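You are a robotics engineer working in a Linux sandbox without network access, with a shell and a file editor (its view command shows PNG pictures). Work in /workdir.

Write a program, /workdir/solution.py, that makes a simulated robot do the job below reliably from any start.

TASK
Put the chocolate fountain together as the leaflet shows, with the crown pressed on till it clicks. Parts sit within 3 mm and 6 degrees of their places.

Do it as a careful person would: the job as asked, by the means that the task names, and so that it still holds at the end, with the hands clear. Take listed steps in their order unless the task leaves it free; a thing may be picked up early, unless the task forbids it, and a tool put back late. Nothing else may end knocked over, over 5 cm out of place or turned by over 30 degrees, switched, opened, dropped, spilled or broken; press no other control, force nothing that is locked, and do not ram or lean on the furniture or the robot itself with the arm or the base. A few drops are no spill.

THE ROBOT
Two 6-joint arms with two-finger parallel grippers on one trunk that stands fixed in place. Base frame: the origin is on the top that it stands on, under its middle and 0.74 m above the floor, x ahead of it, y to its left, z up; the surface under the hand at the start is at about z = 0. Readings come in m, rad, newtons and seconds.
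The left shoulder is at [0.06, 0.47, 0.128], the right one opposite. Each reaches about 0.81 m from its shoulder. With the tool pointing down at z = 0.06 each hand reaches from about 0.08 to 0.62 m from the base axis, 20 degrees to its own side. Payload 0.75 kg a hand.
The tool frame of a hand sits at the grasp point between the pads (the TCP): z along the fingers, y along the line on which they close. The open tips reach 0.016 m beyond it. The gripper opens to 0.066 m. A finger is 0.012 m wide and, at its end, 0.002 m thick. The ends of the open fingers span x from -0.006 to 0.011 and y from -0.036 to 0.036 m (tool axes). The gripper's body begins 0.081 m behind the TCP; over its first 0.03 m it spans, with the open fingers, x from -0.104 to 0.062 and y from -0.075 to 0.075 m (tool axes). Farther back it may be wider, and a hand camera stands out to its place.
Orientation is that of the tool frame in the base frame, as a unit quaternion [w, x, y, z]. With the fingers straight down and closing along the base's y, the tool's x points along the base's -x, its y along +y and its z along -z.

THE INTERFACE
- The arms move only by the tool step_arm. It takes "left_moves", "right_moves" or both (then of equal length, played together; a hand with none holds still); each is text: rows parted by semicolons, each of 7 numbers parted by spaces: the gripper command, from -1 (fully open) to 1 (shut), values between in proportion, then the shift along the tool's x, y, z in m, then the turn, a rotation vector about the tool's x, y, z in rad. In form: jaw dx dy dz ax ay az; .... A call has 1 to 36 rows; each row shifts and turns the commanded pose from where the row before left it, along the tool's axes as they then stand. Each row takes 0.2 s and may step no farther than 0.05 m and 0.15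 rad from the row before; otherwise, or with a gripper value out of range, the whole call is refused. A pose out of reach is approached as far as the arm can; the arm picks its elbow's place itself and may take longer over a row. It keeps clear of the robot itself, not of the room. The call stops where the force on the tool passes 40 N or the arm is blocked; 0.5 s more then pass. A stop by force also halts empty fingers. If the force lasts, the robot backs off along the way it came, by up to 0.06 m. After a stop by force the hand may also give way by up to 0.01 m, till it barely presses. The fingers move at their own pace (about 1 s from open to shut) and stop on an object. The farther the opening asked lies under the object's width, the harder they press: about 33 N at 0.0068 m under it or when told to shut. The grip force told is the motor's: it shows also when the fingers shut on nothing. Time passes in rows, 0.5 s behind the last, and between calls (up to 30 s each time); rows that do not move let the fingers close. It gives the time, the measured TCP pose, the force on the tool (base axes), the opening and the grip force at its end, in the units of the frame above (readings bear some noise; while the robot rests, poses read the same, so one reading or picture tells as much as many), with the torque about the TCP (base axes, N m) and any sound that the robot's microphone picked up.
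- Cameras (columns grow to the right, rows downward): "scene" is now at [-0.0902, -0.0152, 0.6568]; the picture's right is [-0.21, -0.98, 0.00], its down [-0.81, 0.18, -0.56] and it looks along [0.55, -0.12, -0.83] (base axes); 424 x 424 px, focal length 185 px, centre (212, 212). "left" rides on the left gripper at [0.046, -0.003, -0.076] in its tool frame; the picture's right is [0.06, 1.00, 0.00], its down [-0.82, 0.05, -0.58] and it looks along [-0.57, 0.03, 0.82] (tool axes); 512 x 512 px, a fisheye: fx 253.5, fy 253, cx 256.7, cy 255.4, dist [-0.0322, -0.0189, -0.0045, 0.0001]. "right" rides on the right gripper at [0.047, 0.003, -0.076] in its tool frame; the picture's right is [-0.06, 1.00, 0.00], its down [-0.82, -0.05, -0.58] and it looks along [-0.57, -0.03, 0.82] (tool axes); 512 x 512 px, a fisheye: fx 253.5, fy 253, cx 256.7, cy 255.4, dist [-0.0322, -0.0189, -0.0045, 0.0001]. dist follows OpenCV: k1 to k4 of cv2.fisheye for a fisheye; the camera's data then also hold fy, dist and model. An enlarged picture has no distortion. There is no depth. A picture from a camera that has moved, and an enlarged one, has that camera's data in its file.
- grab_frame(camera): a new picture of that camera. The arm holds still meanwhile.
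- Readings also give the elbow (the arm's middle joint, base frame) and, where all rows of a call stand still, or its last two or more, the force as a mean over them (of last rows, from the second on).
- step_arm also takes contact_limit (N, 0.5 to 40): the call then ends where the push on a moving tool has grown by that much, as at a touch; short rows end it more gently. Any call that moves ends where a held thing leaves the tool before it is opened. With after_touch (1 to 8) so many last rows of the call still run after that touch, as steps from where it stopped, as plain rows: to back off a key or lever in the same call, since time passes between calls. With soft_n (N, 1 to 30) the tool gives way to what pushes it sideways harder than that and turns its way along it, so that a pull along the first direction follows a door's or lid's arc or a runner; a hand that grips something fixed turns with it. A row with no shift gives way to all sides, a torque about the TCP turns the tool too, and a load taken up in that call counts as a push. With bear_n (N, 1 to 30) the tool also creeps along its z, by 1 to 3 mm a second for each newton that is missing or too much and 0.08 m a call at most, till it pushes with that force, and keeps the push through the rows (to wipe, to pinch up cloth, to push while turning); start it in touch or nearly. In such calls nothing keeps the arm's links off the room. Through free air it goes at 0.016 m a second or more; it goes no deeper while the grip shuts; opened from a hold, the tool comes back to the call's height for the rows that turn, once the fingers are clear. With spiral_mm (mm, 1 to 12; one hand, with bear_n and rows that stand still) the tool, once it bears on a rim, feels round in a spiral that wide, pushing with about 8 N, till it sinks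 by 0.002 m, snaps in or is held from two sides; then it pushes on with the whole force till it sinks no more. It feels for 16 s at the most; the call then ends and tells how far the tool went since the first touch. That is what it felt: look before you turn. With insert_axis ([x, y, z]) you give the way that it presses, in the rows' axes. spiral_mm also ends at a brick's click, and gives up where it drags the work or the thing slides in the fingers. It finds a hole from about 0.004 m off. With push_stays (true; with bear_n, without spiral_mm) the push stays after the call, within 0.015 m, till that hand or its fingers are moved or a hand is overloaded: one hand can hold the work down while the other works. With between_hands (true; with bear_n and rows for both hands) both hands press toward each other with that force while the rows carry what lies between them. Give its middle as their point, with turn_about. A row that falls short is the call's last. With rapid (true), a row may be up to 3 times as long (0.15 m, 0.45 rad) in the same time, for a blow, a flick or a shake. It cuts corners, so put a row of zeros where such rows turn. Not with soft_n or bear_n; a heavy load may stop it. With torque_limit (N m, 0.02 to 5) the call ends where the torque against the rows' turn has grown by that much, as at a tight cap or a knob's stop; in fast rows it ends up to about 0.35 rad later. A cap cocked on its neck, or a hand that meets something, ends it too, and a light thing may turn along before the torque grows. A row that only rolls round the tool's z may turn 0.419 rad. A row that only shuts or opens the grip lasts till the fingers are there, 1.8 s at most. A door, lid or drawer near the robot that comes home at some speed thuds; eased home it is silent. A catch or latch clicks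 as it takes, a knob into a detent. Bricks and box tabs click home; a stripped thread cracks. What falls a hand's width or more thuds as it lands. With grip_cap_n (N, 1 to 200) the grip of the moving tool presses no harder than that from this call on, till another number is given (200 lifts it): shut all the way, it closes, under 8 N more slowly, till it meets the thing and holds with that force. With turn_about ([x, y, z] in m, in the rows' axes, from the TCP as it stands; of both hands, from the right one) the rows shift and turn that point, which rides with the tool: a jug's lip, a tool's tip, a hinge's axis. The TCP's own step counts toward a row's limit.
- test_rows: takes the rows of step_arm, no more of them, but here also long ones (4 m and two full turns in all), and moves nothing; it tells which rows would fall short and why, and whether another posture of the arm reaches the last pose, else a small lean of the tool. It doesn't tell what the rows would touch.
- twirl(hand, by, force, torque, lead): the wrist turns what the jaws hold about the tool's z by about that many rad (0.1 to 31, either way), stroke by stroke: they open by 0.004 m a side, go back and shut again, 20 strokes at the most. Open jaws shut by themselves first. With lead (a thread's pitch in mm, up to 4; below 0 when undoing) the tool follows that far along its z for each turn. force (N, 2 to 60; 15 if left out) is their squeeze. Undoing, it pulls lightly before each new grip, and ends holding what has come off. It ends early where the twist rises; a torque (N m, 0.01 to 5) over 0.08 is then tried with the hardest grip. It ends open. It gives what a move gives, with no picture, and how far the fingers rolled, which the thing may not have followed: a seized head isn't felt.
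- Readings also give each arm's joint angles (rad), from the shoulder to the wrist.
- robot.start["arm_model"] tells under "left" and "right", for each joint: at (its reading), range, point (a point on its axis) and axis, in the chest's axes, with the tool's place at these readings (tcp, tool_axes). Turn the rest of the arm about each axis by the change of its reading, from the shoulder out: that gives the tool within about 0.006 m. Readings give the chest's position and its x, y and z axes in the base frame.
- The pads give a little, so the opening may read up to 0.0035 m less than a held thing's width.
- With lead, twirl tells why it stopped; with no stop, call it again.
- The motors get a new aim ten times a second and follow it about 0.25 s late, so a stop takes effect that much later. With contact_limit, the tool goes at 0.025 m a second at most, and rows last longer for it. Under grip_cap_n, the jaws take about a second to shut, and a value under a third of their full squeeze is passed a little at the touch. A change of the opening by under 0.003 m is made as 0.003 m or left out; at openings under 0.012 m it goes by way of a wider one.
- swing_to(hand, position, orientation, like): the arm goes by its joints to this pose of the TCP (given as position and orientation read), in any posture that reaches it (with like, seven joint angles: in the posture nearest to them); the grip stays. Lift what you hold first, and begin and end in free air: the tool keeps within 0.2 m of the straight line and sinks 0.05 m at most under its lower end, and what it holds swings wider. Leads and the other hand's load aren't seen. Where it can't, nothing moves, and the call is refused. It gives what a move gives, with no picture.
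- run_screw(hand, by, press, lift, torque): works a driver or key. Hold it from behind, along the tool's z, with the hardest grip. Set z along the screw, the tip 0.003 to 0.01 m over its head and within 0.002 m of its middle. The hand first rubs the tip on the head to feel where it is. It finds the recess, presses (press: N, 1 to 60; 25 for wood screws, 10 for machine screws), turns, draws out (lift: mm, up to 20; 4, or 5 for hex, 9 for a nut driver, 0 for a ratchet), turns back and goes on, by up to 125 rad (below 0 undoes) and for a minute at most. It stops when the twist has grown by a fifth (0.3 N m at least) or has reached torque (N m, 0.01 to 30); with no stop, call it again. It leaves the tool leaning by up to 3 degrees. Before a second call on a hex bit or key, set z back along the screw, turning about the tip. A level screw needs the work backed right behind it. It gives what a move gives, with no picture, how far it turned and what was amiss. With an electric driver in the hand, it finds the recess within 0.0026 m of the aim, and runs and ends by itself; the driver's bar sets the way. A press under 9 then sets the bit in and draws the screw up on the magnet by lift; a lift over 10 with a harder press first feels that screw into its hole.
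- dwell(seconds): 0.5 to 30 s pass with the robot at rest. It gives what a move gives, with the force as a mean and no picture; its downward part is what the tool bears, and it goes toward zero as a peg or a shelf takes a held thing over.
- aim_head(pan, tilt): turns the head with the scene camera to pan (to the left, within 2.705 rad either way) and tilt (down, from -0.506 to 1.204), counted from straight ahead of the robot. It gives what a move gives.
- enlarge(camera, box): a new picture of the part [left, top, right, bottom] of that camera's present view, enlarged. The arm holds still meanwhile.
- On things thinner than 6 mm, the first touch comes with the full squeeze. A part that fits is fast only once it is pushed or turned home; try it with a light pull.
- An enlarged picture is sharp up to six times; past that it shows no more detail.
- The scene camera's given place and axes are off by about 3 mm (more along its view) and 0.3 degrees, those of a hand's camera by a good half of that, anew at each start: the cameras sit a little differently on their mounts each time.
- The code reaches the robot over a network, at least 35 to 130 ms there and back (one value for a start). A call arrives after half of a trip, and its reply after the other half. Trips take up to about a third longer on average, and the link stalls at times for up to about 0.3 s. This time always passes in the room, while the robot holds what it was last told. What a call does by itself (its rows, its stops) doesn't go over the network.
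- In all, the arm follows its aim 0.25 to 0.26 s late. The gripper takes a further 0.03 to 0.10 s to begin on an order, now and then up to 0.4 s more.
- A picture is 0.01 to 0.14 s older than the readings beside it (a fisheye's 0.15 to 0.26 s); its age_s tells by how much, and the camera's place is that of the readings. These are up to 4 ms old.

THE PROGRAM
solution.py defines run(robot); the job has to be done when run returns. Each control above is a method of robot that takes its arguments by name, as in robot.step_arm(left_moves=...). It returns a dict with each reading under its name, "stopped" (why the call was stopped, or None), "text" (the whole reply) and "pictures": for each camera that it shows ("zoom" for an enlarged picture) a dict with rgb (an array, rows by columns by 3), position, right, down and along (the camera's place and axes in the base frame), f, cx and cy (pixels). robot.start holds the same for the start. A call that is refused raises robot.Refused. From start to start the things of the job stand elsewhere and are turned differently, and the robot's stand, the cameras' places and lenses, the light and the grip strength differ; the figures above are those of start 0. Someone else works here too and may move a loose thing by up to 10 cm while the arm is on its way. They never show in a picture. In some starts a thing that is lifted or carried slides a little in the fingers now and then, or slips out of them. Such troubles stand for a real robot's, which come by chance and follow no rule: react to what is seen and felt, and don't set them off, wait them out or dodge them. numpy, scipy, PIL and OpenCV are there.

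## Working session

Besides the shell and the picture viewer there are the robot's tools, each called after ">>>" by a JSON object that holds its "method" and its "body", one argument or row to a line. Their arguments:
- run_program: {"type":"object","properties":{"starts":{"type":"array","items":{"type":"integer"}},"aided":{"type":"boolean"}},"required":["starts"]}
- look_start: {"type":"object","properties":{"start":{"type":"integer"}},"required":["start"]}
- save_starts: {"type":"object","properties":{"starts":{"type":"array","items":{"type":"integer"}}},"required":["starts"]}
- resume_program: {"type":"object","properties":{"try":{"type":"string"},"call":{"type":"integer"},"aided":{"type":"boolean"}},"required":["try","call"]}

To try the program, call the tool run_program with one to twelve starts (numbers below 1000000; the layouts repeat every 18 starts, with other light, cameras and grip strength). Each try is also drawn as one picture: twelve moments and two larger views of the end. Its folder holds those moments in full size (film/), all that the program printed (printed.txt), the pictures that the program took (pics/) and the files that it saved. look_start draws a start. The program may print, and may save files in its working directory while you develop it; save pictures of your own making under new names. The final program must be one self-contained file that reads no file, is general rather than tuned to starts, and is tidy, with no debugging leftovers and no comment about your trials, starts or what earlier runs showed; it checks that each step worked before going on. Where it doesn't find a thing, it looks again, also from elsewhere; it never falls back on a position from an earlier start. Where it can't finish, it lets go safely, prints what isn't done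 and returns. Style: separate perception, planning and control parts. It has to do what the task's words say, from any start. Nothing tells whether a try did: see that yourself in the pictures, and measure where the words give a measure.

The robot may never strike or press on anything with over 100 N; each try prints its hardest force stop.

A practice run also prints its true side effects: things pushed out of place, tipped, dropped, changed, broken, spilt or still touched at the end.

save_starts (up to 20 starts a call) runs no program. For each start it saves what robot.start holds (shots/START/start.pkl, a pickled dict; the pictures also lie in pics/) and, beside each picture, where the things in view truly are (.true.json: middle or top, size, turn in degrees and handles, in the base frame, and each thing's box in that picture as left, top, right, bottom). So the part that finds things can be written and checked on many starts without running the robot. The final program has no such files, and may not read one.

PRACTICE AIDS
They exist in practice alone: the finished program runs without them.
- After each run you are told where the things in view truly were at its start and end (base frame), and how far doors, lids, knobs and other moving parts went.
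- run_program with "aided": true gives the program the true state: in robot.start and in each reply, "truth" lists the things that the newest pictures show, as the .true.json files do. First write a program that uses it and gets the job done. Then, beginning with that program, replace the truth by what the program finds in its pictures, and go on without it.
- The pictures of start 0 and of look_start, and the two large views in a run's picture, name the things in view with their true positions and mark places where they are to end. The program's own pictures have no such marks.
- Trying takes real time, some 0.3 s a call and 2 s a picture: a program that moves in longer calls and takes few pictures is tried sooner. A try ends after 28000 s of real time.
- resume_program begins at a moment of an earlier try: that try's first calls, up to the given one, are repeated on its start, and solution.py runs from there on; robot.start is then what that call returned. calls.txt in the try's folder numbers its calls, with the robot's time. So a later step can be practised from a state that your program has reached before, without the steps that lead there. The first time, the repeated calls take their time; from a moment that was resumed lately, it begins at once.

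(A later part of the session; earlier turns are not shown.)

```bash
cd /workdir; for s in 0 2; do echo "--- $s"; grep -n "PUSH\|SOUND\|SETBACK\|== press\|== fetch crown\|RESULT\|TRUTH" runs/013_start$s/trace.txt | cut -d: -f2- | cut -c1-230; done
```

```text
--- 0
[86] RESULT basin [-0.42 -0.47  0.81] lean 0.1 [0.074, 0.109] [0.236, -0.083, 0.092] 0
[150] RESULT auger [0.2  0.46 0.29] lean 0.1 [0.087, 0.255] [0.236, -0.082, 0.171] 0
[238] RESULT tower [ 0.34 -0.38 -0.29] lean 0.1 [0.077, 0.243] [0.236, -0.083, 0.16] 0
[316] RESULT large tier [ 0.05 -0.43  0.11] lean 0.4 [0.107, 0.142] [0.237, -0.083, 0.125] 0
[385] RESULT middle tier [ 0.05 -0.02 -0.09] lean 0.2 [0.143, 0.178] [0.237, -0.083, 0.161] 0
[444] RESULT small tier [0.13 0.01 0.08] lean 0.1 [0.179, 0.214] [0.237, -0.083, 0.197] 0
[447] == fetch crown left tips 8 tilt 45 bearing 70 t 1149
[485] == press crown  t 1268
[486]   PUSH -5.0 dq [-0.14 -0.14  0.11  0.78  0.18 -0.45] d [-0.21  1.27 -0.59] F [-1.65, 5.31, 2.48] T [-0.18, -0.03, -0.01] gap 0.0529
[487]   PUSH -10.0 dq [-0.08  0.15 -0.31  0.29  0.62 -0.11] d [-0.92  0.28 -0.8 ] F [-2.56, 5.59, 7.64] T [0.06, 0.13, -0.08] gap 0.0529
[488]   PUSH -15.0 dq [-0.13  0.9  -0.09  0.63  1.07 -0.17] d [ -1.12   0.59 -11.54] F [0.25, -0.49, 11.71] T [0.12, -0.01, -0.05] gap 0.0493
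[489]   PUSH -20.0 dq [-0.19  1.05 -0.06  0.57  1.42 -0.42] d [ -2.45   0.92 -14.08] F [-0.55, 1.0, 14.56] T [0.05, 0.27, -0.17] gap 0.049
[490] SETBACK the left arm stopped short: stopped in row 4 (left hand): the held thing left the tool; the commanded pose is now the measured one
[490]   PUSH -25.0 dq [-0.21  2.76  1.03  1.43  2.13 -0.5 ] d [ -2.25   3.86 -41.97] F [-2.3, 3.8, -2.1] T [-0.15, -0.09, 0.07] gap 0.0393
[491] TRUTH small tier [0.236, -0.084, 0.197] -> [0.235, -0.084, 0.201] tilt 1
[492] TRUTH small tier [0.235, -0.084, 0.201] -> [0.236, -0.084, 0.197] tilt 0
[496] SETBACK the crown is not seen in its seat
[496] RESULT crown [  3.07  -3.79 -40.79] lean 6.6 [0.236, 0.258] [0.236, -0.084, 0.247] 0
[510] == fetch crown right tips 8 tilt 35 bearing 270 t 1344
[530] == press crown  t 1448
[531]   PUSH -5.0 dq [ 0.15  0.03 -0.1   0.    0.    0.26] d [-0.85  0.82  0.52] F [-0.55, 0.68, 4.29] T [0.07, -0.17, -0.08] gap 0.0524
[532]   PUSH -10.0 dq [ 0.13  0.14 -0.24 -0.12  0.28  0.1 ] d [-0.54  0.43  0.1 ] F [-2.48, -2.29, 7.59] T [0.17, -0.31, -0.08] gap 0.0524
[533]   PUSH -15.0 dq [ 0.24  0.15 -0.19 -0.13  0.29  0.22] d [-1.37  0.61 -0.4 ] F [-1.55, -1.01, 11.51] T [0.31, -0.19, -0.05] gap 0.0524
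[534]   PUSH -20.0 dq [ 0.22  1.07  0.19 -0.18  0.85 -0.04] d [ -1.91  -0.61 -10.9 ] F [-0.62, 2.45, 12.69] T [-0.06, 0.07, 0.02] gap 0.0491
[535]   PUSH -25.0 dq [ 0.24  1.09  0.53  0.07  0.93 -0.17] d [ -3.43  -1.4  -13.51] F [-2.03, 0.54, 14.88] T [0.3, -0.11, -0.04] gap 0.0486
[536]   PUSH -30.0 dq [ 0.19  2.05  0.87 -0.31  1.71 -0.23] d [ -3.35  -3.93 -24.41] F [-0.44, 2.08, 13.86] T [0.23, -0.13, -0.06] gap 0.0466
[537]   PUSH -35.0 dq [ 0.22  2.4   1.32 -0.47  2.17 -0.23] d [ -4.6   -6.4  -30.95] F [-0.4, 3.23, 16.14] T [0.15, -0.09, -0.09] gap 0.0454
[538]   PUSH -40.0 dq [ 0.13  3.45  2.   -1.1   2.91 -0.15] d [ -4.33 -10.87 -44.52] F [-0.58, 0.81, 10.86] T [0.15, -0.34, 0.08] gap 0.0422
[539]   PUSH -45.0 dq [ 0.07  3.42  2.06 -1.08  2.79 -0.39] d [ -3.89 -10.95 -44.52] F [-0.95, -0.61, 16.98] T [-0.02, -0.3, -0.04] gap 0.0422
[540]   PUSH -50.0 dq [ 0.2   3.45  1.99 -1.49  2.97 -0.2 ] d [ -3.83 -11.45 -44.73] F [-1.47, -1.4, 20.1] T [0.19, -0.41, -0.02] gap 0.0422
[541]   PUSH -55.0 dq [ 0.2   3.44  2.02 -1.44  2.96 -0.39] d [ -3.92 -11.45 -44.83] F [-2.45, -0.67, 25.74] T [0.16, -0.61, -0.14] gap 0.0422
[547] SETBACK the crown is not seen in its seat
[547] RESULT crown [ -0.17  12.55 -44.14] lean 8.0 [0.236, 0.258] [0.236, -0.084, 0.247] 0
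[562] == fetch crown right tips 8 tilt 35 bearing 270 t 1570
[584] == press crown  t 1682
[585]   PUSH -5.0 dq [ 0.13  0.02 -0.05 -0.32 -0.13  0.27] d [0.33 0.44 0.33] F [0.75, 1.46, 5.22] T [0.01, -0.14, 0.05] gap 0.0524
[586]   PUSH -10.0 dq [ 0.11 -0.02  0.02 -0.39 -0.1   0.18] d [ 0.45 -0.1  -0.08] F [0.98, 1.55, 10.35] T [0.16, -0.26, 0.0] gap 0.0524
[587]   PUSH -15.0 dq [ 0.22  0.07 -0.05 -0.5   0.05  0.23] d [-0.06  0.05 -0.49] F [-0.66, 0.03, 11.93] T [0.28, -0.3, 0.01] gap 0.0524
[588]   PUSH -20.0 dq [ 0.17  0.83  0.5  -0.31  0.48 -0.05] d [ -1.24  -1.3  -10.68] F [0.02, 1.97, 15.42] T [0.16, -0.18, -0.07] gap 0.0493
[589]   PUSH -25.0 dq [ 0.36  1.11  0.42 -0.42  1.03  0.17] d [ -2.86  -1.71 -13.22] F [-2.65, -0.13, 14.31] T [0.28, -0.15, -0.01] gap 0.0486
[590]   PUSH -30.0 dq [ 0.25  2.06  0.95 -0.71  1.94 -0.12] d [ -3.21  -5.31 -25.62] F [0.15, 2.99, 13.97] T [0.04, -0.01, 0.0] gap 0.0462
[591]   PUSH -35.0 dq [ 0.27  2.35  1.06 -0.76  2.06  0.13] d [ -3.41  -5.65 -28.64] F [0.42, 2.91, 16.1] T [0.17, -0.15, 0.07] gap 0.0457
[592]   PUSH -40.0 dq [ 0.21  3.43  1.92 -0.79  2.99 -0.13] d [ -5.61 -10.14 -43.71] F [-1.21, 1.08, 11.94] T [0.16, -0.27, -0.05] gap 0.0425
[593]   PUSH -45.0 dq [ 0.3   3.38  2.03 -1.04  2.78 -0.08] d [ -5.33 -10.14 -43.91] F [-0.29, 2.43, 19.27] T [-0.18, -0.12, -0.07] gap 0.0425
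[594]   PUSH -50.0 dq [ 0.29  3.4   1.96 -1.1   2.98 -0.05] d [ -5.34 -10.59 -43.91] F [-0.63, 0.78, 20.63] T [0.32, -0.34, 0.04] gap 0.0425
[595]   PUSH -55.0 dq [ 0.34  3.42  1.94 -1.52  3.04  0.05] d [ -4.55 -11.16 -44.23] F [-0.53, 0.71, 26.17] T [0.09, -0.61, -0.07] gap 0.0423
[601] SETBACK the crown is not seen in its seat
[601] RESULT crown [  0.7   13.07 -43.21] lean 8.4 [0.236, 0.258] [0.236, -0.084, 0.247] 0
[616] == fetch crown right tips 8 tilt 35 bearing 270 t 1809
[634] == press crown  t 1910
[635]   PUSH -5.0 dq [ 0.1   0.1  -0.15 -0.3  -0.    0.3 ] d [0.45 0.5  0.18] F [-0.55, 0.68, 3.28] T [0.11, -0.17, -0.09] gap 0.0524
[636]   PUSH -10.0 dq [ 0.06  0.15 -0.21 -0.19  0.15  0.13] d [0.33 0.37 0.08] F [-0.33, 1.12, 8.61] T [-0.02, -0.13, -0.03] gap 0.0524
[637]   PUSH -15.0 dq [ 0.15  0.07 -0.19 -0.35  0.26  0.19] d [-0.15 -0.06  0.17] F [-1.11, 0.74, 11.47] T [0.28, -0.23, -0.05] gap 0.0524
[638]   PUSH -20.0 dq [ 0.15  0.8   0.25 -0.31  0.86  0.03] d [-1.41 -1.73 -9.4 ] F [0.26, 2.86, 12.81] T [0.03, -0.17, -0.06] gap 0.0493
[639]   PUSH -25.0 dq [ 0.13  0.81  0.24 -0.4   1.19 -0.03] d [ -1.62  -2.73 -10.01] F [-1.27, -0.54, 14.26] T [0.25, -0.25, -0.03] gap 0.0491
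[640]   PUSH -30.0 dq [ 0.21  1.89  0.94 -0.5   1.59  0.11] d [ -2.94  -4.32 -23.48] F [-0.48, 2.29, 13.55] T [0.17, -0.15, -0.05] gap 0.0466
[641]   PUSH -35.0 dq [ 0.25  1.97  0.93 -0.62  1.83  0.1 ] d [ -3.26  -4.92 -24.49] F [-0.56, 1.39, 17.63] T [0.14, -0.19, -0.02] gap 0.0466
[642]   PUSH -40.0 dq [ 0.19  3.27  2.1  -0.94  2.67 -0.14] d [ -4.83 -10.36 -43.24] F [-0.73, 0.72, 11.06] T [0.22, -0.39, -0.07] gap 0.0391
[643]   PUSH -45.0 dq [ 0.22  3.28  2.07 -1.07  2.74 -0.06] d [ -4.71 -10.58 -43.24] F [-0.61, 1.37, 15.81] T [0.18, -0.45, -0.1] gap 0.0391
[644]   PUSH -50.0 dq [ 0.29  3.24  2.12 -1.28  2.65  0.08] d [ -4.57 -10.69 -43.34] F [-0.64, 2.06, 21.22] T [0.01, -0.41, -0.09] gap 0.0391
[645]   PUSH -55.0 dq [ 0.3   3.23  2.12 -1.34  2.83  0.03] d [ -4.87 -11.25 -43.54] F [-2.11, -1.83, 21.96] T [0.47, -0.52, -0.02] gap 0.0393
[651] SETBACK the crown is not seen in its seat
[651] RESULT crown [  0.73  12.09 -42.99] lean 7.6 [0.236, 0.258] [0.236, -0.084, 0.247] 0
[666] == fetch crown right tips 8 tilt 35 bearing 270 t 2032
[684] == press crown  t 2118
[685]   PUSH -5.0 dq [ 0.13  0.06 -0.16 -0.1   0.05 -0.  ] d [-0.4   0.67  0.53] F [0.46, 3.06, 4.4] T [-0.14, -0.05, -0.02] gap 0.0527
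[686]   PUSH -10.0 dq [ 0.08  0.18 -0.16 -0.18  0.26 -0.12] d [-0.11  0.07 -0.78] F [-1.02, -0.03, 6.25] T [0.12, -0.19, -0.07] gap 0.0525
[687]   PUSH -15.0 dq [ 0.05  0.66 -0.25  0.06  0.58 -0.26] d [-0.56  0.63 -4.08] F [-0.53, 1.28, 9.9] T [0.16, -0.23, -0.02] gap 0.0517
[688]   PUSH -20.0 dq [ 0.21  0.97 -0.09 -0.36  0.89 -0.04] d [-1.1  -0.32 -8.3 ] F [-1.0, 0.53, 12.06] T [0.24, -0.23, -0.05] gap 0.0507
[689]   PUSH -25.0 dq [ 0.19  1.04 -0.17 -0.7   1.06 -0.02] d [-0.24 -1.01 -8.72] F [-1.2, -0.1, 14.97] T [0.2, -0.32, -0.03] gap 0.0507
[690] SOUND heard: snap
[690]   PUSH -30.0 dq [ 0.14  1.11 -0.08 -0.73  0.93 -0.16] d [ 0.38 -1.03 -9.72] F [-0.08, 1.87, 23.23] T [-0.14, -0.29, 0.01] gap 0.0507
[691]   PUSH -35.0 dq [ 0.14  1.13 -0.08 -0.65  0.95 -0.45] d [ 0.2  -0.94 -9.82] F [-0.82, 2.63, 27.68] T [-0.17, -0.36, -0.11] gap 0.0507
[692]   PUSH -40.0 dq [ 0.21  1.15 -0.14 -0.86  1.03 -0.24] d [ 0.21 -1.07 -9.83] F [-1.6, 1.17, 29.9] T [0.15, -0.64, 0.0] gap 0.0507
[693]   PUSH -45.0 dq [ 0.26  1.17 -0.17 -0.93  1.11 -0.42] d [ 0.04 -1.11 -9.93] F [-3.25, -1.61, 32.79] T [0.38, -0.65, 0.0] gap 0.0505
[694] SETBACK the right arm stopped short: stopped in row 4 (right hand): the force on the tool passed its limit at 44 N (the readings are from after the stop); the commanded pose is now the measured one
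[694]   PUSH -50.0 dq [ 0.23  1.16 -0.17 -0.79  1.09 -0.5 ] d [-0.08 -0.99 -9.73] F [-0.4, -1.4, -0.7] T [0.09, -0.06, 0.02] gap 0.0505
[700] RESULT crown [-0.01 -0.5  -3.22] lean 1.4 [0.235, 0.257] [0.236, -0.083, 0.246] 0
[700] SETBACK the crown is not home
[710] == fetch crown right tips 8 tilt 35 bearing 270 t 2200
[726] == press crown  t 2268
[727]   PUSH -5.0 dq [ 0.13  0.04 -0.1  -0.25 -0.    0.27] d [-0.03  0.4   0.28] F [-0.64, 0.7, 3.22] T [0.09, -0.13, -0.06] gap 0.0529
[728]   PUSH -10.0 dq [ 0.2   0.09 -0.13 -0.3  -0.04  0.35] d [-0.23  0.8   0.18] F [-0.41, 1.28, 9.16] T [-0.12, -0.07, 0.01] gap 0.0529
[729]   PUSH -15.0 dq [ 0.12  0.57 -0.09 -0.21  0.36 -0.33] d [-0.18  0.35 -4.33] F [-0.15, 1.21, 10.61] T [0.17, -0.13, -0.02] gap 0.0517
[730]   PUSH -20.0 dq [ 0.14  0.9   0.09 -0.43  0.6  -0.22] d [-0.15 -0.57 -8.54] F [0.44, 2.03, 13.35] T [0.19, -0.15, 0.01] gap 0.0507
[731]   PUSH -25.0 dq [ 0.2   0.93  0.06 -0.59  0.63 -0.1 ] d [-0.13 -0.6  -8.64] F [0.24, 0.48, 17.19] T [0.04, -0.09, 0.05] gap 0.0507
[732]   PUSH -30.0 dq [ 0.21  0.98 -0.09 -0.58  1.03 -0.24] d [-0.66 -1.08 -8.64] F [-2.84, -1.69, 19.36] T [0.28, -0.52, -0.12] gap 0.0507
[733]   PUSH -35.0 dq [ 0.27  1.   -0.13 -0.74  1.07 -0.12] d [-0.64 -1.1  -8.75] F [-2.1, -0.88, 25.55] T [0.15, -0.4, -0.03] gap 0.0507
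[734]   PUSH -40.0 dq [ 0.25  1.01 -0.14 -0.73  1.07 -0.14] d [-0.54 -1.1  -8.75] F [-0.25, 3.41, 34.36] T [-0.29, -0.26, 0.06] gap 0.0507
[735]   PUSH -45.0 dq [ 0.24  1.   -0.1  -0.69  1.03 -0.25] d [-0.53 -1.1  -8.85] F [-2.14, 1.56, 37.32] T [-0.07, -0.35, -0.12] gap 0.0507
[736] SETBACK the right arm stopped short: stopped in row 4 (right hand): the force on the tool passed its limit at 42 N (the readings are from after the stop); the commanded pose is now the measured one
[736]   PUSH -50.0 dq [ 0.23  0.98 -0.11 -0.62  1.01 -0.11] d [-0.66 -0.97 -8.54] F [-0.2, -0.9, 0.9] T [0.05, 0.02, 0.08] gap 0.0507
[742] RESULT crown [-0.13 -0.25 -3.47] lean 0.9 [0.235, 0.257] [0.236, -0.083, 0.246] 0
[742] SETBACK the crown is not home
[752] == fetch crown right tips 8 tilt 35 bearing 270 t 2354
[768] == press crown  t 2429
[769]   PUSH -5.0 dq [ 0.19  0.1  -0.15 -0.29 -0.03  0.43] d [-0.12  0.85  0.19] F [-0.41, 0.67, 3.72] T [0.09, -0.15, -0.02] gap 0.0529
[770]   PUSH -10.0 dq [ 0.16  0.08 -0.02 -0.24 -0.22  0.19] d [ 0.11  0.86 -0.2 ] F [0.52, 3.07, 9.67] T [0.01, -0.22, -0.06] gap 0.0529
[771]   PUSH -15.0 dq [ 0.2   0.49 -0.08 -0.62  0.58  0.35] d [-0.29 -0.77 -4.45] F [-0.3, -0.01, 10.29] T [0.18, -0.15, 0.0] gap 0.0517
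[772]   PUSH -20.0 dq [ 0.28  0.83  0.14 -0.83  0.66  0.16] d [-0.41 -1.18 -8.77] F [-0.49, 0.84, 12.55] T [-0.22, -0.12, 0.0] gap 0.0507
[773]   PUSH -25.0 dq [ 0.26  0.84  0.16 -0.83  0.61  0.23] d [-0.22 -1.17 -8.87] F [-0.13, 1.04, 17.63] T [0.07, -0.22, 0.05] gap 0.0507
[774]   PUSH -30.0 dq [ 0.31  0.87  0.08 -0.97  0.7   0.24] d [-0.19 -1.21 -8.87] F [-0.2, 2.44, 22.56] T [-0.06, -0.31, -0.15] gap 0.0505
[775]   PUSH -35.0 dq [ 0.29  0.87  0.11 -0.9   0.7   0.03] d [-0.29 -1.21 -8.97] F [-2.06, -0.61, 24.72] T [0.23, -0.34, -0.07] gap 0.0505
[776]   PUSH -40.0 dq [ 0.37  0.88  0.07 -1.08  0.75  0.18] d [-0.37 -1.24 -8.98] F [-0.97, 0.65, 31.94] T [-0.13, -0.19, -0.08] gap 0.0505
[777]   PUSH -45.0 dq [ 0.44  0.88  0.05 -1.22  0.81  0.21] d [-0.54 -1.37 -9.08] F [-2.3, -0.45, 35.62] T [0.08, -0.3, -0.05] gap 0.0505
[778] SETBACK the right arm stopped short: stopped in row 6 (right hand): the force on the tool passed its limit at 44 N (the readings are from after the stop); the commanded pose is now the measured one
[778]   PUSH -50.0 dq [ 0.33  0.89  0.03 -0.87  0.87 -0.02] d [-0.81 -1.24 -8.88] F [-3.08, -0.15, 40.38] T [0.1, 0.0, 0.06] gap 0.0505
[784] RESULT crown [-0.05 -0.28 -3.29] lean 0.6 [0.235, 0.257] [0.236, -0.084, 0.246] 0
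[784] SETBACK the crown is not home
--- 2
[90] RESULT basin [-0.53 -0.62  0.82] lean 0.2 [0.074, 0.109] [0.207, -0.017, 0.092] 0
[146] RESULT auger [-0.06  0.06  0.32] lean 0.3 [0.087, 0.255] [0.207, -0.016, 0.171] 0
[229] RESULT tower [-0.01 -0.29 -0.24] lean 0.0 [0.077, 0.243] [0.208, -0.016, 0.16] 0
[303] RESULT large tier [ 0.01 -0.22  0.14] lean 0.2 [0.107, 0.142] [0.208, -0.017, 0.125] 0
[368] RESULT middle tier [-0.5   0.2   0.01] lean 0.3 [0.143, 0.179] [0.207, -0.016, 0.161] 0
[428] RESULT small tier [-0.08 -0.14  0.1 ] lean 0.1 [0.179, 0.214] [0.208, -0.016, 0.197] 0
[432] == fetch crown left tips 8 tilt 35 bearing 10 t 1023
[485] == press crown  t 1200
[486]   PUSH -5.0 dq [-0.06 -0.13  0.2   0.11 -0.1   0.05] d [-0.39  0.47 -0.29] F [0.66, -1.18, 4.85] T [0.11, 0.08, 0.0] gap 0.0526
[487]   PUSH -10.0 dq [-0.07  0.05  0.    0.16  0.4  -0.02] d [-0.95  1.01 -1.3 ] F [-2.98, 6.83, 5.82] T [-0.14, -0.08, -0.01] gap 0.0526
[488]   PUSH -15.0 dq [-0.02  0.12 -0.15  0.24  0.77 -0.03] d [-0.87  1.7  -1.5 ] F [-3.13, 6.47, 11.79] T [-0.23, 0.05, -0.01] gap 0.0524
[489]   PUSH -20.0 dq [-0.44  1.42  0.35  0.84  1.34 -0.17] d [ -3.46   1.89 -18.14] F [-1.37, 0.3, 12.09] T [0.09, 0.23, -0.02] gap 0.0479
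[490]   PUSH -25.0 dq [-0.37  1.44  0.38  0.72  1.59  0.05] d [ -3.7    2.65 -18.63] F [-2.46, 2.2, 15.47] T [-0.23, 0.05, 0.02] gap 0.0479
[491]   PUSH -30.0 dq [-0.68  2.43  0.89  1.57  1.96 -0.09] d [ -4.74   3.94 -32.44] F [-2.81, 1.74, 15.51] T [-0.15, -0.06, -0.03] gap 0.0449
[492]   PUSH -35.0 dq [-0.71  2.39  0.99  1.56  1.83  0.1 ] d [ -4.9    3.81 -32.55] F [-1.59, -1.06, 21.06] T [0.13, -0.06, -0.05] gap 0.0449
[493]   PUSH -40.0 dq [-0.69  2.44  0.93  1.53  1.95  0.1 ] d [ -4.92   3.94 -32.75] F [-3.6, 2.32, 22.62] T [-0.13, -0.03, 0.11] gap 0.0449
[494]   PUSH -45.0 dq [-0.73  2.47  0.86  1.68  2.02  0.07] d [ -4.89   3.97 -32.85] F [-4.58, 2.44, 26.44] T [-0.19, -0.12, 0.13] gap 0.0449
[495]   PUSH -50.0 dq [-0.83  2.45  0.9   1.93  1.89  0.04] d [ -4.8    3.88 -33.16] F [-6.19, 5.65, 30.23] T [-0.33, -0.31, 0.18] gap 0.0449
[496]   PUSH -55.0 dq [-0.93  2.54  0.71  2.3   2.15  0.26] d [ -4.77   4.17 -33.47] F [-7.9, 8.65, 32.99] T [-0.42, -0.31, 0.07] gap 0.0449
[502] SETBACK the crown is not seen in its seat
[502] RESULT crown [ -5.62   0.98 -30.13] lean 7.7 [0.236, 0.258] [0.208, -0.016, 0.247] 0
[516] == fetch crown right tips 8 tilt 35 bearing 120 t 1330
[537] == press crown  t 1435
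[538]   PUSH -5.0 dq [ 0.12  0.08 -0.1  -0.16  0.03  0.08] d [-0.36  0.53 -0.01] F [0.36, 3.14, 6.32] T [-0.1, -0.02, -0.06] gap 0.0524
[539]   PUSH -10.0 dq [ 0.04  0.27 -0.25  0.21  0.5   0.04] d [-1.    0.11 -1.53] F [-1.22, -3.52, 7.0] T [0.12, 0.08, 0.05] gap 0.0519
[540]   PUSH -15.0 dq [ 0.07  0.46 -0.45  0.3   0.73  0.12] d [-1.46  0.57 -2.03] F [0.85, 1.68, 14.06] T [0.12, 0.19, 0.02] gap 0.0517
[541]   PUSH -20.0 dq [-0.1   0.94  0.02  0.31  0.95 -0.  ] d [-0.55 -1.08 -9.96] F [1.2, 2.18, 15.91] T [-0.09, 0.09, -0.01] gap 0.0493
[542]   PUSH -25.0 dq [0.19 2.26 0.74 0.55 1.84 0.01] d [ -4.6   -3.09 -27.9 ] F [0.41, 2.33, 12.67] T [-0.07, 0.38, 0.03] gap 0.0449
[543]   PUSH -30.0 dq [ 0.16  2.16  0.92  0.68  1.69 -0.07] d [ -4.82  -3.37 -28.1 ] F [-0.15, 1.59, 15.55] T [0.03, 0.32, -0.04] gap 0.0449
[544]   PUSH -35.0 dq [0.11 2.4  0.73 0.54 2.15 0.08] d [ -4.15  -4.02 -29.6 ] F [-0.19, 0.67, 20.14] T [-0.02, 0.27, -0.05] gap 0.0449
[545]   PUSH -40.0 dq [0.07 2.35 0.8  0.52 2.29 0.05] d [ -4.05  -4.87 -29.9 ] F [-0.29, -2.25, 22.45] T [0.08, 0.27, 0.03] gap 0.0449
[546]   PUSH -45.0 dq [0.13 2.33 0.83 0.35 2.23 0.  ] d [ -3.99  -4.87 -29.9 ] F [-0.19, -1.11, 28.44] T [0.2, -0.08, -0.07] gap 0.0449
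[547]   PUSH -50.0 dq [ 0.05  2.36  0.78  0.56  2.37 -0.4 ] d [ -4.   -5.1 -30. ] F [-1.65, -3.69, 31.58] T [0.31, -0.14, -0.08] gap 0.0449
[548]   PUSH -55.0 dq [ 0.05  2.38  0.7   0.57  2.58 -0.58] d [ -4.09  -5.45 -30.  ] F [-2.52, -7.29, 34.61] T [0.42, -0.19, -0.07] gap 0.0449
[554] SETBACK the crown is not seen in its seat
[554] RESULT crown [ -0.22  -7.48 -26.83] lean 5.8 [0.236, 0.258] [0.208, -0.017, 0.247] 0
[568] == fetch crown right tips 8 tilt 35 bearing 120 t 1569
[583] == press crown  t 1681
[584]   PUSH -5.0 dq [ 0.02  0.04 -0.09  0.15  0.27 -0.04] d [-0.74 -0.27 -0.23] F [-0.46, 0.03, 2.98] T [0.01, 0.04, 0.01] gap 0.0519
[585]   PUSH -10.0 dq [-0.15  0.06 -0.09  0.57  0.34 -0.11] d [-0.65 -0.46 -0.55] F [-0.12, 0.58, 7.95] T [0.11, 0.14, -0.02] gap 0.0519
[586]   PUSH -15.0 dq [ 0.12  0.48  0.16  0.61  0.46 -0.14] d [-3.03 -0.07 -6.18] F [-0.19, 1.52, 10.12] T [0.28, 0.26, -0.07] gap 0.0489
[587]   PUSH -20.0 dq [-0.06  1.    0.05  0.84  1.26 -0.27] d [ -2.58  -1.5  -11.43] F [-0.34, -1.97, 11.83] T [0.33, 0.24, -0.01] gap 0.0482
[588]   PUSH -25.0 dq [-0.04  1.    0.12  0.71  1.26 -0.2 ] d [ -2.46  -1.72 -11.93] F [-0.05, -1.09, 17.27] T [0.24, 0.38, 0.02] gap 0.0482
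[589]   PUSH -30.0 dq [-0.08  0.98  0.15  0.89  1.37  0.03] d [ -2.85  -2.14 -12.24] F [0.45, -2.06, 21.68] T [0.37, 0.44, 0.02] gap 0.048
[590]   PUSH -35.0 dq [-0.03  0.95  0.2   1.06  1.6   0.43] d [ -4.07  -2.78 -12.75] F [-2.01, -5.27, 24.72] T [0.39, 0.47, -0.1] gap 0.048
[591]   PUSH -40.0 dq [-0.12  3.19  1.68  0.19  2.82 -0.12] d [ -2.38  -9.43 -44.02] F [1.81, 3.95, 19.73] T [-0.2, -0.09, -0.08] gap 0.0395
[592]   PUSH -45.0 dq [-0.03  3.18  1.7  -0.01  2.77 -0.13] d [ -2.52  -9.34 -44.02] F [0.31, 0.63, 23.99] T [-0.19, -0.07, -0.11] gap 0.0395
[593]   PUSH -50.0 dq [-0.09  3.18  1.68  0.13  2.9  -0.33] d [ -2.54  -9.66 -44.12] F [1.41, -0.28, 27.38] T [0.02, -0.24, 0.07] gap 0.0395
[594]   PUSH -55.0 dq [-0.06  3.2   1.6  -0.08  3.06 -0.3 ] d [ -2.19 -10.01 -44.01] F [0.28, -2.39, 30.89] T [0.23, -0.32, -0.01] gap 0.0395
[600] SETBACK the crown is not seen in its seat
[600] RESULT crown [  5.65  -9.62 -41.45] lean 8.2 [0.236, 0.258] [0.207, -0.016, 0.247] 0
[615] == fetch crown right tips 8 tilt 35 bearing 130 t 1822
[638] == press crown  t 1946
[639]   PUSH -5.0 dq [ 0.05  0.14 -0.21 -0.14  0.3   0.07] d [-0.08  0.04 -0.31] F [0.86, 0.79, 4.21] T [0.04, 0.05, 0.01] gap 0.0526
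[640]   PUSH -10.0 dq [ 0.01  0.11 -0.09  0.09  0.26 -0.06] d [-0.43 -0.16 -0.81] F [0.75, 1.38, 9.27] T [0.17, 0.02, 0.03] gap 0.0526
[641]   PUSH -15.0 dq [ 0.07  0.61  0.07 -0.12  0.89  0.15] d [-1.03 -1.63 -7.45] F [0.91, 2.33, 11.14] T [0.04, 0.1, -0.03] gap 0.051
[642]   PUSH -20.0 dq [-0.    0.74  0.08 -0.27  0.89  0.03] d [ 0.12 -1.78 -8.66] F [1.15, 2.82, 15.82] T [-0.04, 0.02, 0.07] gap 0.0504
[643] SOUND heard: snap
[643]   PUSH -25.0 dq [-0.18  0.71  0.23 -0.45  0.78 -0.1 ] d [ 1.99 -2.61 -9.35] F [0.43, -1.05, 18.99] T [0.14, -0.34, -0.05] gap 0.0504
[644]   PUSH -30.0 dq [-0.23  0.71  0.23 -0.41  0.79 -0.16] d [ 2.29 -2.71 -9.35] F [1.31, -0.18, 24.1] T [0.34, -0.33, 0.01] gap 0.0503
[645]   PUSH -35.0 dq [-0.21  0.78  0.08 -0.46  1.04 -0.2 ] d [ 2.19 -2.86 -9.36] F [0.43, -2.04, 28.13] T [0.33, -0.39, -0.03] gap 0.0503
[646]   PUSH -40.0 dq [-0.2   0.74  0.13 -0.47  1.03 -0.19] d [ 2.09 -3.06 -9.36] F [-0.59, -2.72, 32.63] T [0.38, -0.38, -0.09] gap 0.0503
[647] SETBACK the right arm stopped short: stopped in row 6 (right hand): the held thing left the tool; the commanded pose is now the measured one
[647]   PUSH -45.0 dq [-0.11  3.34  1.24 -1.35  3.15  0.07] d [  1.33 -10.25 -42.73] F [0.43, -0.6, 26.58] T [-0.29, 0.01, -0.02] gap 0.0405
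[653] SETBACK the crown is not seen in its seat
[653] RESULT crown [  8.55  -7.81 -41.68] lean 7.9 [0.235, 0.257] [0.206, -0.017, 0.246] 0
[667] == fetch crown right tips 8 tilt 35 bearing 130 t 2047
[683] TRUTH tower [0.207, -0.017, 0.16] -> [0.207, -0.018, 0.171] tilt 0
[683] TRUTH large tier [0.208, -0.017, 0.125] -> [0.207, -0.018, 0.136] tilt 0
[683] TRUTH middle tier [0.207, -0.017, 0.161] -> [0.207, -0.018, 0.172] tilt 0
[683] TRUTH small tier [0.207, -0.017, 0.197] -> [0.207, -0.018, 0.207] tilt 0
[689] TRUTH tower [0.205, -0.016, 0.172] -> [0.204, -0.018, 0.184] tilt 0
[689] TRUTH large tier [0.206, -0.016, 0.137] -> [0.204, -0.018, 0.149] tilt 0
[689] TRUTH middle tier [0.206, -0.016, 0.173] -> [0.204, -0.018, 0.185] tilt 0
[689] TRUTH small tier [0.206, -0.017, 0.209] -> [0.204, -0.018, 0.221] tilt 0
[694] TRUTH tower [0.206, -0.016, 0.186] -> [0.205, -0.018, 0.175] tilt 1
[694] TRUTH large tier [0.206, -0.015, 0.15] -> [0.205, -0.018, 0.14] tilt 1
[694] TRUTH middle tier [0.206, -0.016, 0.186] -> [0.205, -0.018, 0.176] tilt 1
[694] TRUTH small tier [0.206, -0.016, 0.222] -> [0.205, -0.019, 0.212] tilt 1
[696] TRUTH small tier [0.205, -0.019, 0.212] -> [0.205, -0.016, 0.209] tilt 1
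[699] == press crown  t 2193
[700]   PUSH -5.0 dq [-0.02  0.13 -0.13 -0.15  0.92  0.13] d [-0.28 -2.34 -1.99] F [-1.22, -2.89, -2.63] T [0.12, -0.11, -0.1] gap 0.0519
[701] TRUTH tower [0.205, -0.018, 0.17] -> [0.206, -0.018, 0.163] tilt 1
[701] TRUTH large tier [0.206, -0.017, 0.135] -> [0.206, -0.018, 0.128] tilt 1
[701] TRUTH middle tier [0.205, -0.018, 0.171] -> [0.206, -0.018, 0.164] tilt 1
[701] TRUTH small tier [0.205, -0.018, 0.207] -> [0.206, -0.018, 0.199] tilt 1
[701]   PUSH -10.0 dq [-0.08  0.79  0.23 -0.12  0.87  0.09] d [ 0.22 -2.02 -9.93] F [0.5, 0.5, 0.81] T [-0.08, 0.04, 0.03] gap 0.0518
[702]   PUSH -15.0 dq [-0.13  0.94  0.44  0.02  0.88 -0.1 ] d [  0.07  -2.42 -12.64] F [0.4, -1.06, 4.06] T [0.03, 0.02, 0.06] gap 0.0518
[703]   PUSH -20.0 dq [-0.05  1.05  0.33  0.07  0.88  0.22] d [ -0.59  -1.61 -12.84] F [-0.54, -2.74, 7.76] T [0.15, 0.13, 0.09] gap 0.0517
[704]   PUSH -25.0 dq [-0.17  1.59  0.57  0.08  1.16 -0.12] d [  0.15  -2.51 -19.47] F [0.43, -1.15, 10.35] T [0.16, 0.1, 0.02] gap 0.0496
[705]   PUSH -30.0 dq [-0.28  1.59  0.55  0.22  1.31 -0.34] d [  0.42  -3.04 -19.58] F [-1.08, -1.94, 14.22] T [0.24, 0.03, -0.13] gap 0.0496
[706]   PUSH -35.0 dq [-0.22  1.99  0.61  0.21  1.45 -0.05] d [ -0.08  -2.81 -23.59] F [1.54, 4.1, 21.78] T [0.01, 0.34, 0.12] gap 0.0489
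[707]   PUSH -40.0 dq [-0.2   3.36  1.44 -0.03  2.75  0.02] d [ -1.37  -7.85 -42.84] F [-0.29, -2.04, 12.35] T [0.12, 0.12, 0.04] gap 0.0449
[708]   PUSH -45.0 dq [-0.1   3.87  1.37 -0.58  2.87  0.08] d [ -0.28  -7.66 -46.83] F [1.52, 2.43, 17.52] T [0.0, 0.02, 0.05] gap 0.0442
[709]   PUSH -50.0 dq [-0.43  4.32  1.74 -0.42  3.08 -0.82] d [  1.39  -9.76 -53.33] F [1.88, 4.53, 20.01] T [-0.2, -0.07, -0.03] gap 0.0431
[710]   PUSH -55.0 dq [-0.48  4.34  1.7  -0.37  3.37 -0.96] d [  1.36 -10.63 -53.63] F [0.8, 0.57, 21.85] T [0.19, -0.29, -0.02] gap 0.043
[716] SETBACK the crown is not seen in its seat
[716] RESULT crown [  9.49  -7.38 -53.32] lean 8.0 [0.235, 0.257] [0.206, -0.017, 0.246] 0
[757] == fetch crown right tips 8 tilt 35 bearing 130 t 2415
[772] == press crown  t 2483
[773]   PUSH -5.0 dq [ 0.08  0.08 -0.12 -0.15  0.07 -0.09] d [-0.08  0.35  0.01] F [0.48, 1.55, 2.66] T [0.04, -0.12, -0.07] gap 0.0524
[774]   PUSH -10.0 dq [ 0.13  0.15 -0.27 -0.29  0.32  0.1 ] d [-0.19  0.2   0.01] F [0.85, 1.91, 8.21] T [0.16, 0.03, 0.0] gap 0.0524
[775]   PUSH -15.0 dq [ 0.13  0.16 -0.27 -0.29  0.3   0.1 ] d [-0.19  0.3  -0.09] F [-0.57, -1.67, 10.74] T [0.26, -0.02, -0.05] gap 0.0524
[776]   PUSH -20.0 dq [ 0.14  0.22 -0.28 -0.23  0.35  0.09] d [-0.41  0.37 -0.6 ] F [0.0, 0.85, 17.08] T [0.24, 0.09, -0.06] gap 0.0524
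[777]   PUSH -25.0 dq [ 0.1   1.64  0.51 -0.49  1.43  0.05] d [ -0.68  -3.36 -20.3 ] F [-0.01, -1.91, 10.87] T [0.2, 0.08, 0.07] gap 0.0473
[778]   PUSH -30.0 dq [ 0.1   1.71  0.5  -0.42  1.55  0.2 ] d [ -1.05  -3.51 -21.11] F [1.26, 2.55, 18.33] T [-0.08, 0.11, -0.01] gap 0.0472
[779]   PUSH -35.0 dq [ 0.18  3.44  1.26 -0.94  2.8   0.45] d [ -1.83  -8.11 -43.05] F [0.8, 0.42, 10.31] T [0.16, -0.03, 0.02] gap 0.0428
[780]   PUSH -40.0 dq [ 0.18  3.43  1.31 -0.91  2.76  0.37] d [ -1.92  -8.1  -43.15] F [0.65, 0.96, 15.66] T [0.05, -0.06, -0.04] gap 0.0428
[781]   PUSH -45.0 dq [ 0.04  3.37  1.39 -0.53  2.74  0.09] d [ -2.    -8.37 -43.15] F [0.01, -0.4, 19.38] T [0.16, -0.07, -0.06] gap 0.0428
[782]   PUSH -50.0 dq [ 0.18  3.42  1.31 -0.92  2.88  0.62] d [ -2.07  -8.53 -43.25] F [0.99, -0.36, 24.8] T [0.29, 0.12, 0.04] gap 0.0428
[783]   PUSH -55.0 dq [ 0.03  3.34  1.41 -0.6   3.02  0.36] d [ -2.15  -9.45 -43.45] F [-0.69, -2.46, 28.7] T [0.38, 0.07, -0.18] gap 0.0428
[789] SETBACK the crown is not seen in its seat
[789] RESULT crown [  5.63  -8.79 -45.81] lean 7.9 [0.235, 0.257] [0.207, -0.017, 0.246] 0
[815] == fetch crown right tips 8 tilt 35 bearing 130 t 2589
[834] == press crown  t 2661
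[835]   PUSH -5.0 dq [ 0.    0.08 -0.12 -0.05  0.04  0.  ] d [0.25 0.36 0.11] F [0.27, -0.35, 3.46] T [0.23, -0.04, -0.05] gap 0.0524
[836]   PUSH -10.0 dq [-0.03  0.04 -0.04  0.07 -0.08  0.  ] d [0.22 0.4  0.11] F [0.26, 0.45, 9.51] T [-0.12, -0.07, -0.11] gap 0.0524
[837]   PUSH -15.0 dq [-0.06  0.2  -0.33  0.08  0.35 -0.01] d [0.29 0.31 0.  ] F [0.27, -2.19, 13.21] T [0.29, -0.08, -0.03] gap 0.0524
[838]   PUSH -20.0 dq [ 0.01  1.38  0.3  -0.28  1.26  0.2 ] d [ -0.33  -2.55 -16.3 ] F [0.52, -0.33, 9.6] T [0.23, 0.04, -0.01] gap 0.048
[839]   PUSH -25.0 dq [-0.02  1.52  0.41 -0.15  1.22  0.19] d [ -0.49  -2.5  -18.21] F [1.15, 1.56, 14.54] T [0.08, 0.04, 0.01] gap 0.0477
[840]   PUSH -30.0 dq [-0.15  2.92  0.93 -0.09  2.39 -0.28] d [ -0.96  -6.15 -35.58] F [0.68, 1.02, 10.49] T [0.05, 0.12, 0.05] gap 0.0442
[841]   PUSH -35.0 dq [-0.1   3.35  1.31 -0.26  2.57 -0.13] d [ -1.34  -7.67 -42.19] F [0.89, 2.23, 12.76] T [-0.11, 0.06, 0.0] gap 0.043
[842]   PUSH -40.0 dq [-0.05  3.38  1.3  -0.53  2.66  0.03] d [ -1.09  -8.02 -42.48] F [0.0, -1.23, 15.75] T [0.09, -0.01, -0.01] gap 0.043
[843]   PUSH -45.0 dq [-0.28  3.43  1.18 -0.2   3.06 -0.39] d [ -0.57  -9.   -42.69] F [0.02, -2.09, 19.53] T [0.29, -0.12, -0.07] gap 0.0428
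[844]   PUSH -50.0 dq [-0.26  3.43  1.2  -0.21  3.04 -0.37] d [ -0.67  -9.   -42.79] F [-0.45, -1.93, 25.96] T [0.08, -0.1, -0.07] gap 0.0428
[845]   PUSH -55.0 dq [-0.26  3.43  1.2  -0.21  3.04 -0.37] d [ -0.67  -9.   -42.79] F [-0.26, -1.75, 31.82] T [-0.02, 0.05, -0.16] gap 0.0428
[851] SETBACK the crown is not seen in its seat
[851] RESULT crown [  5.39  -7.29 -44.28] lean 7.2 [0.235, 0.257] [0.207, -0.017, 0.246] 0
```

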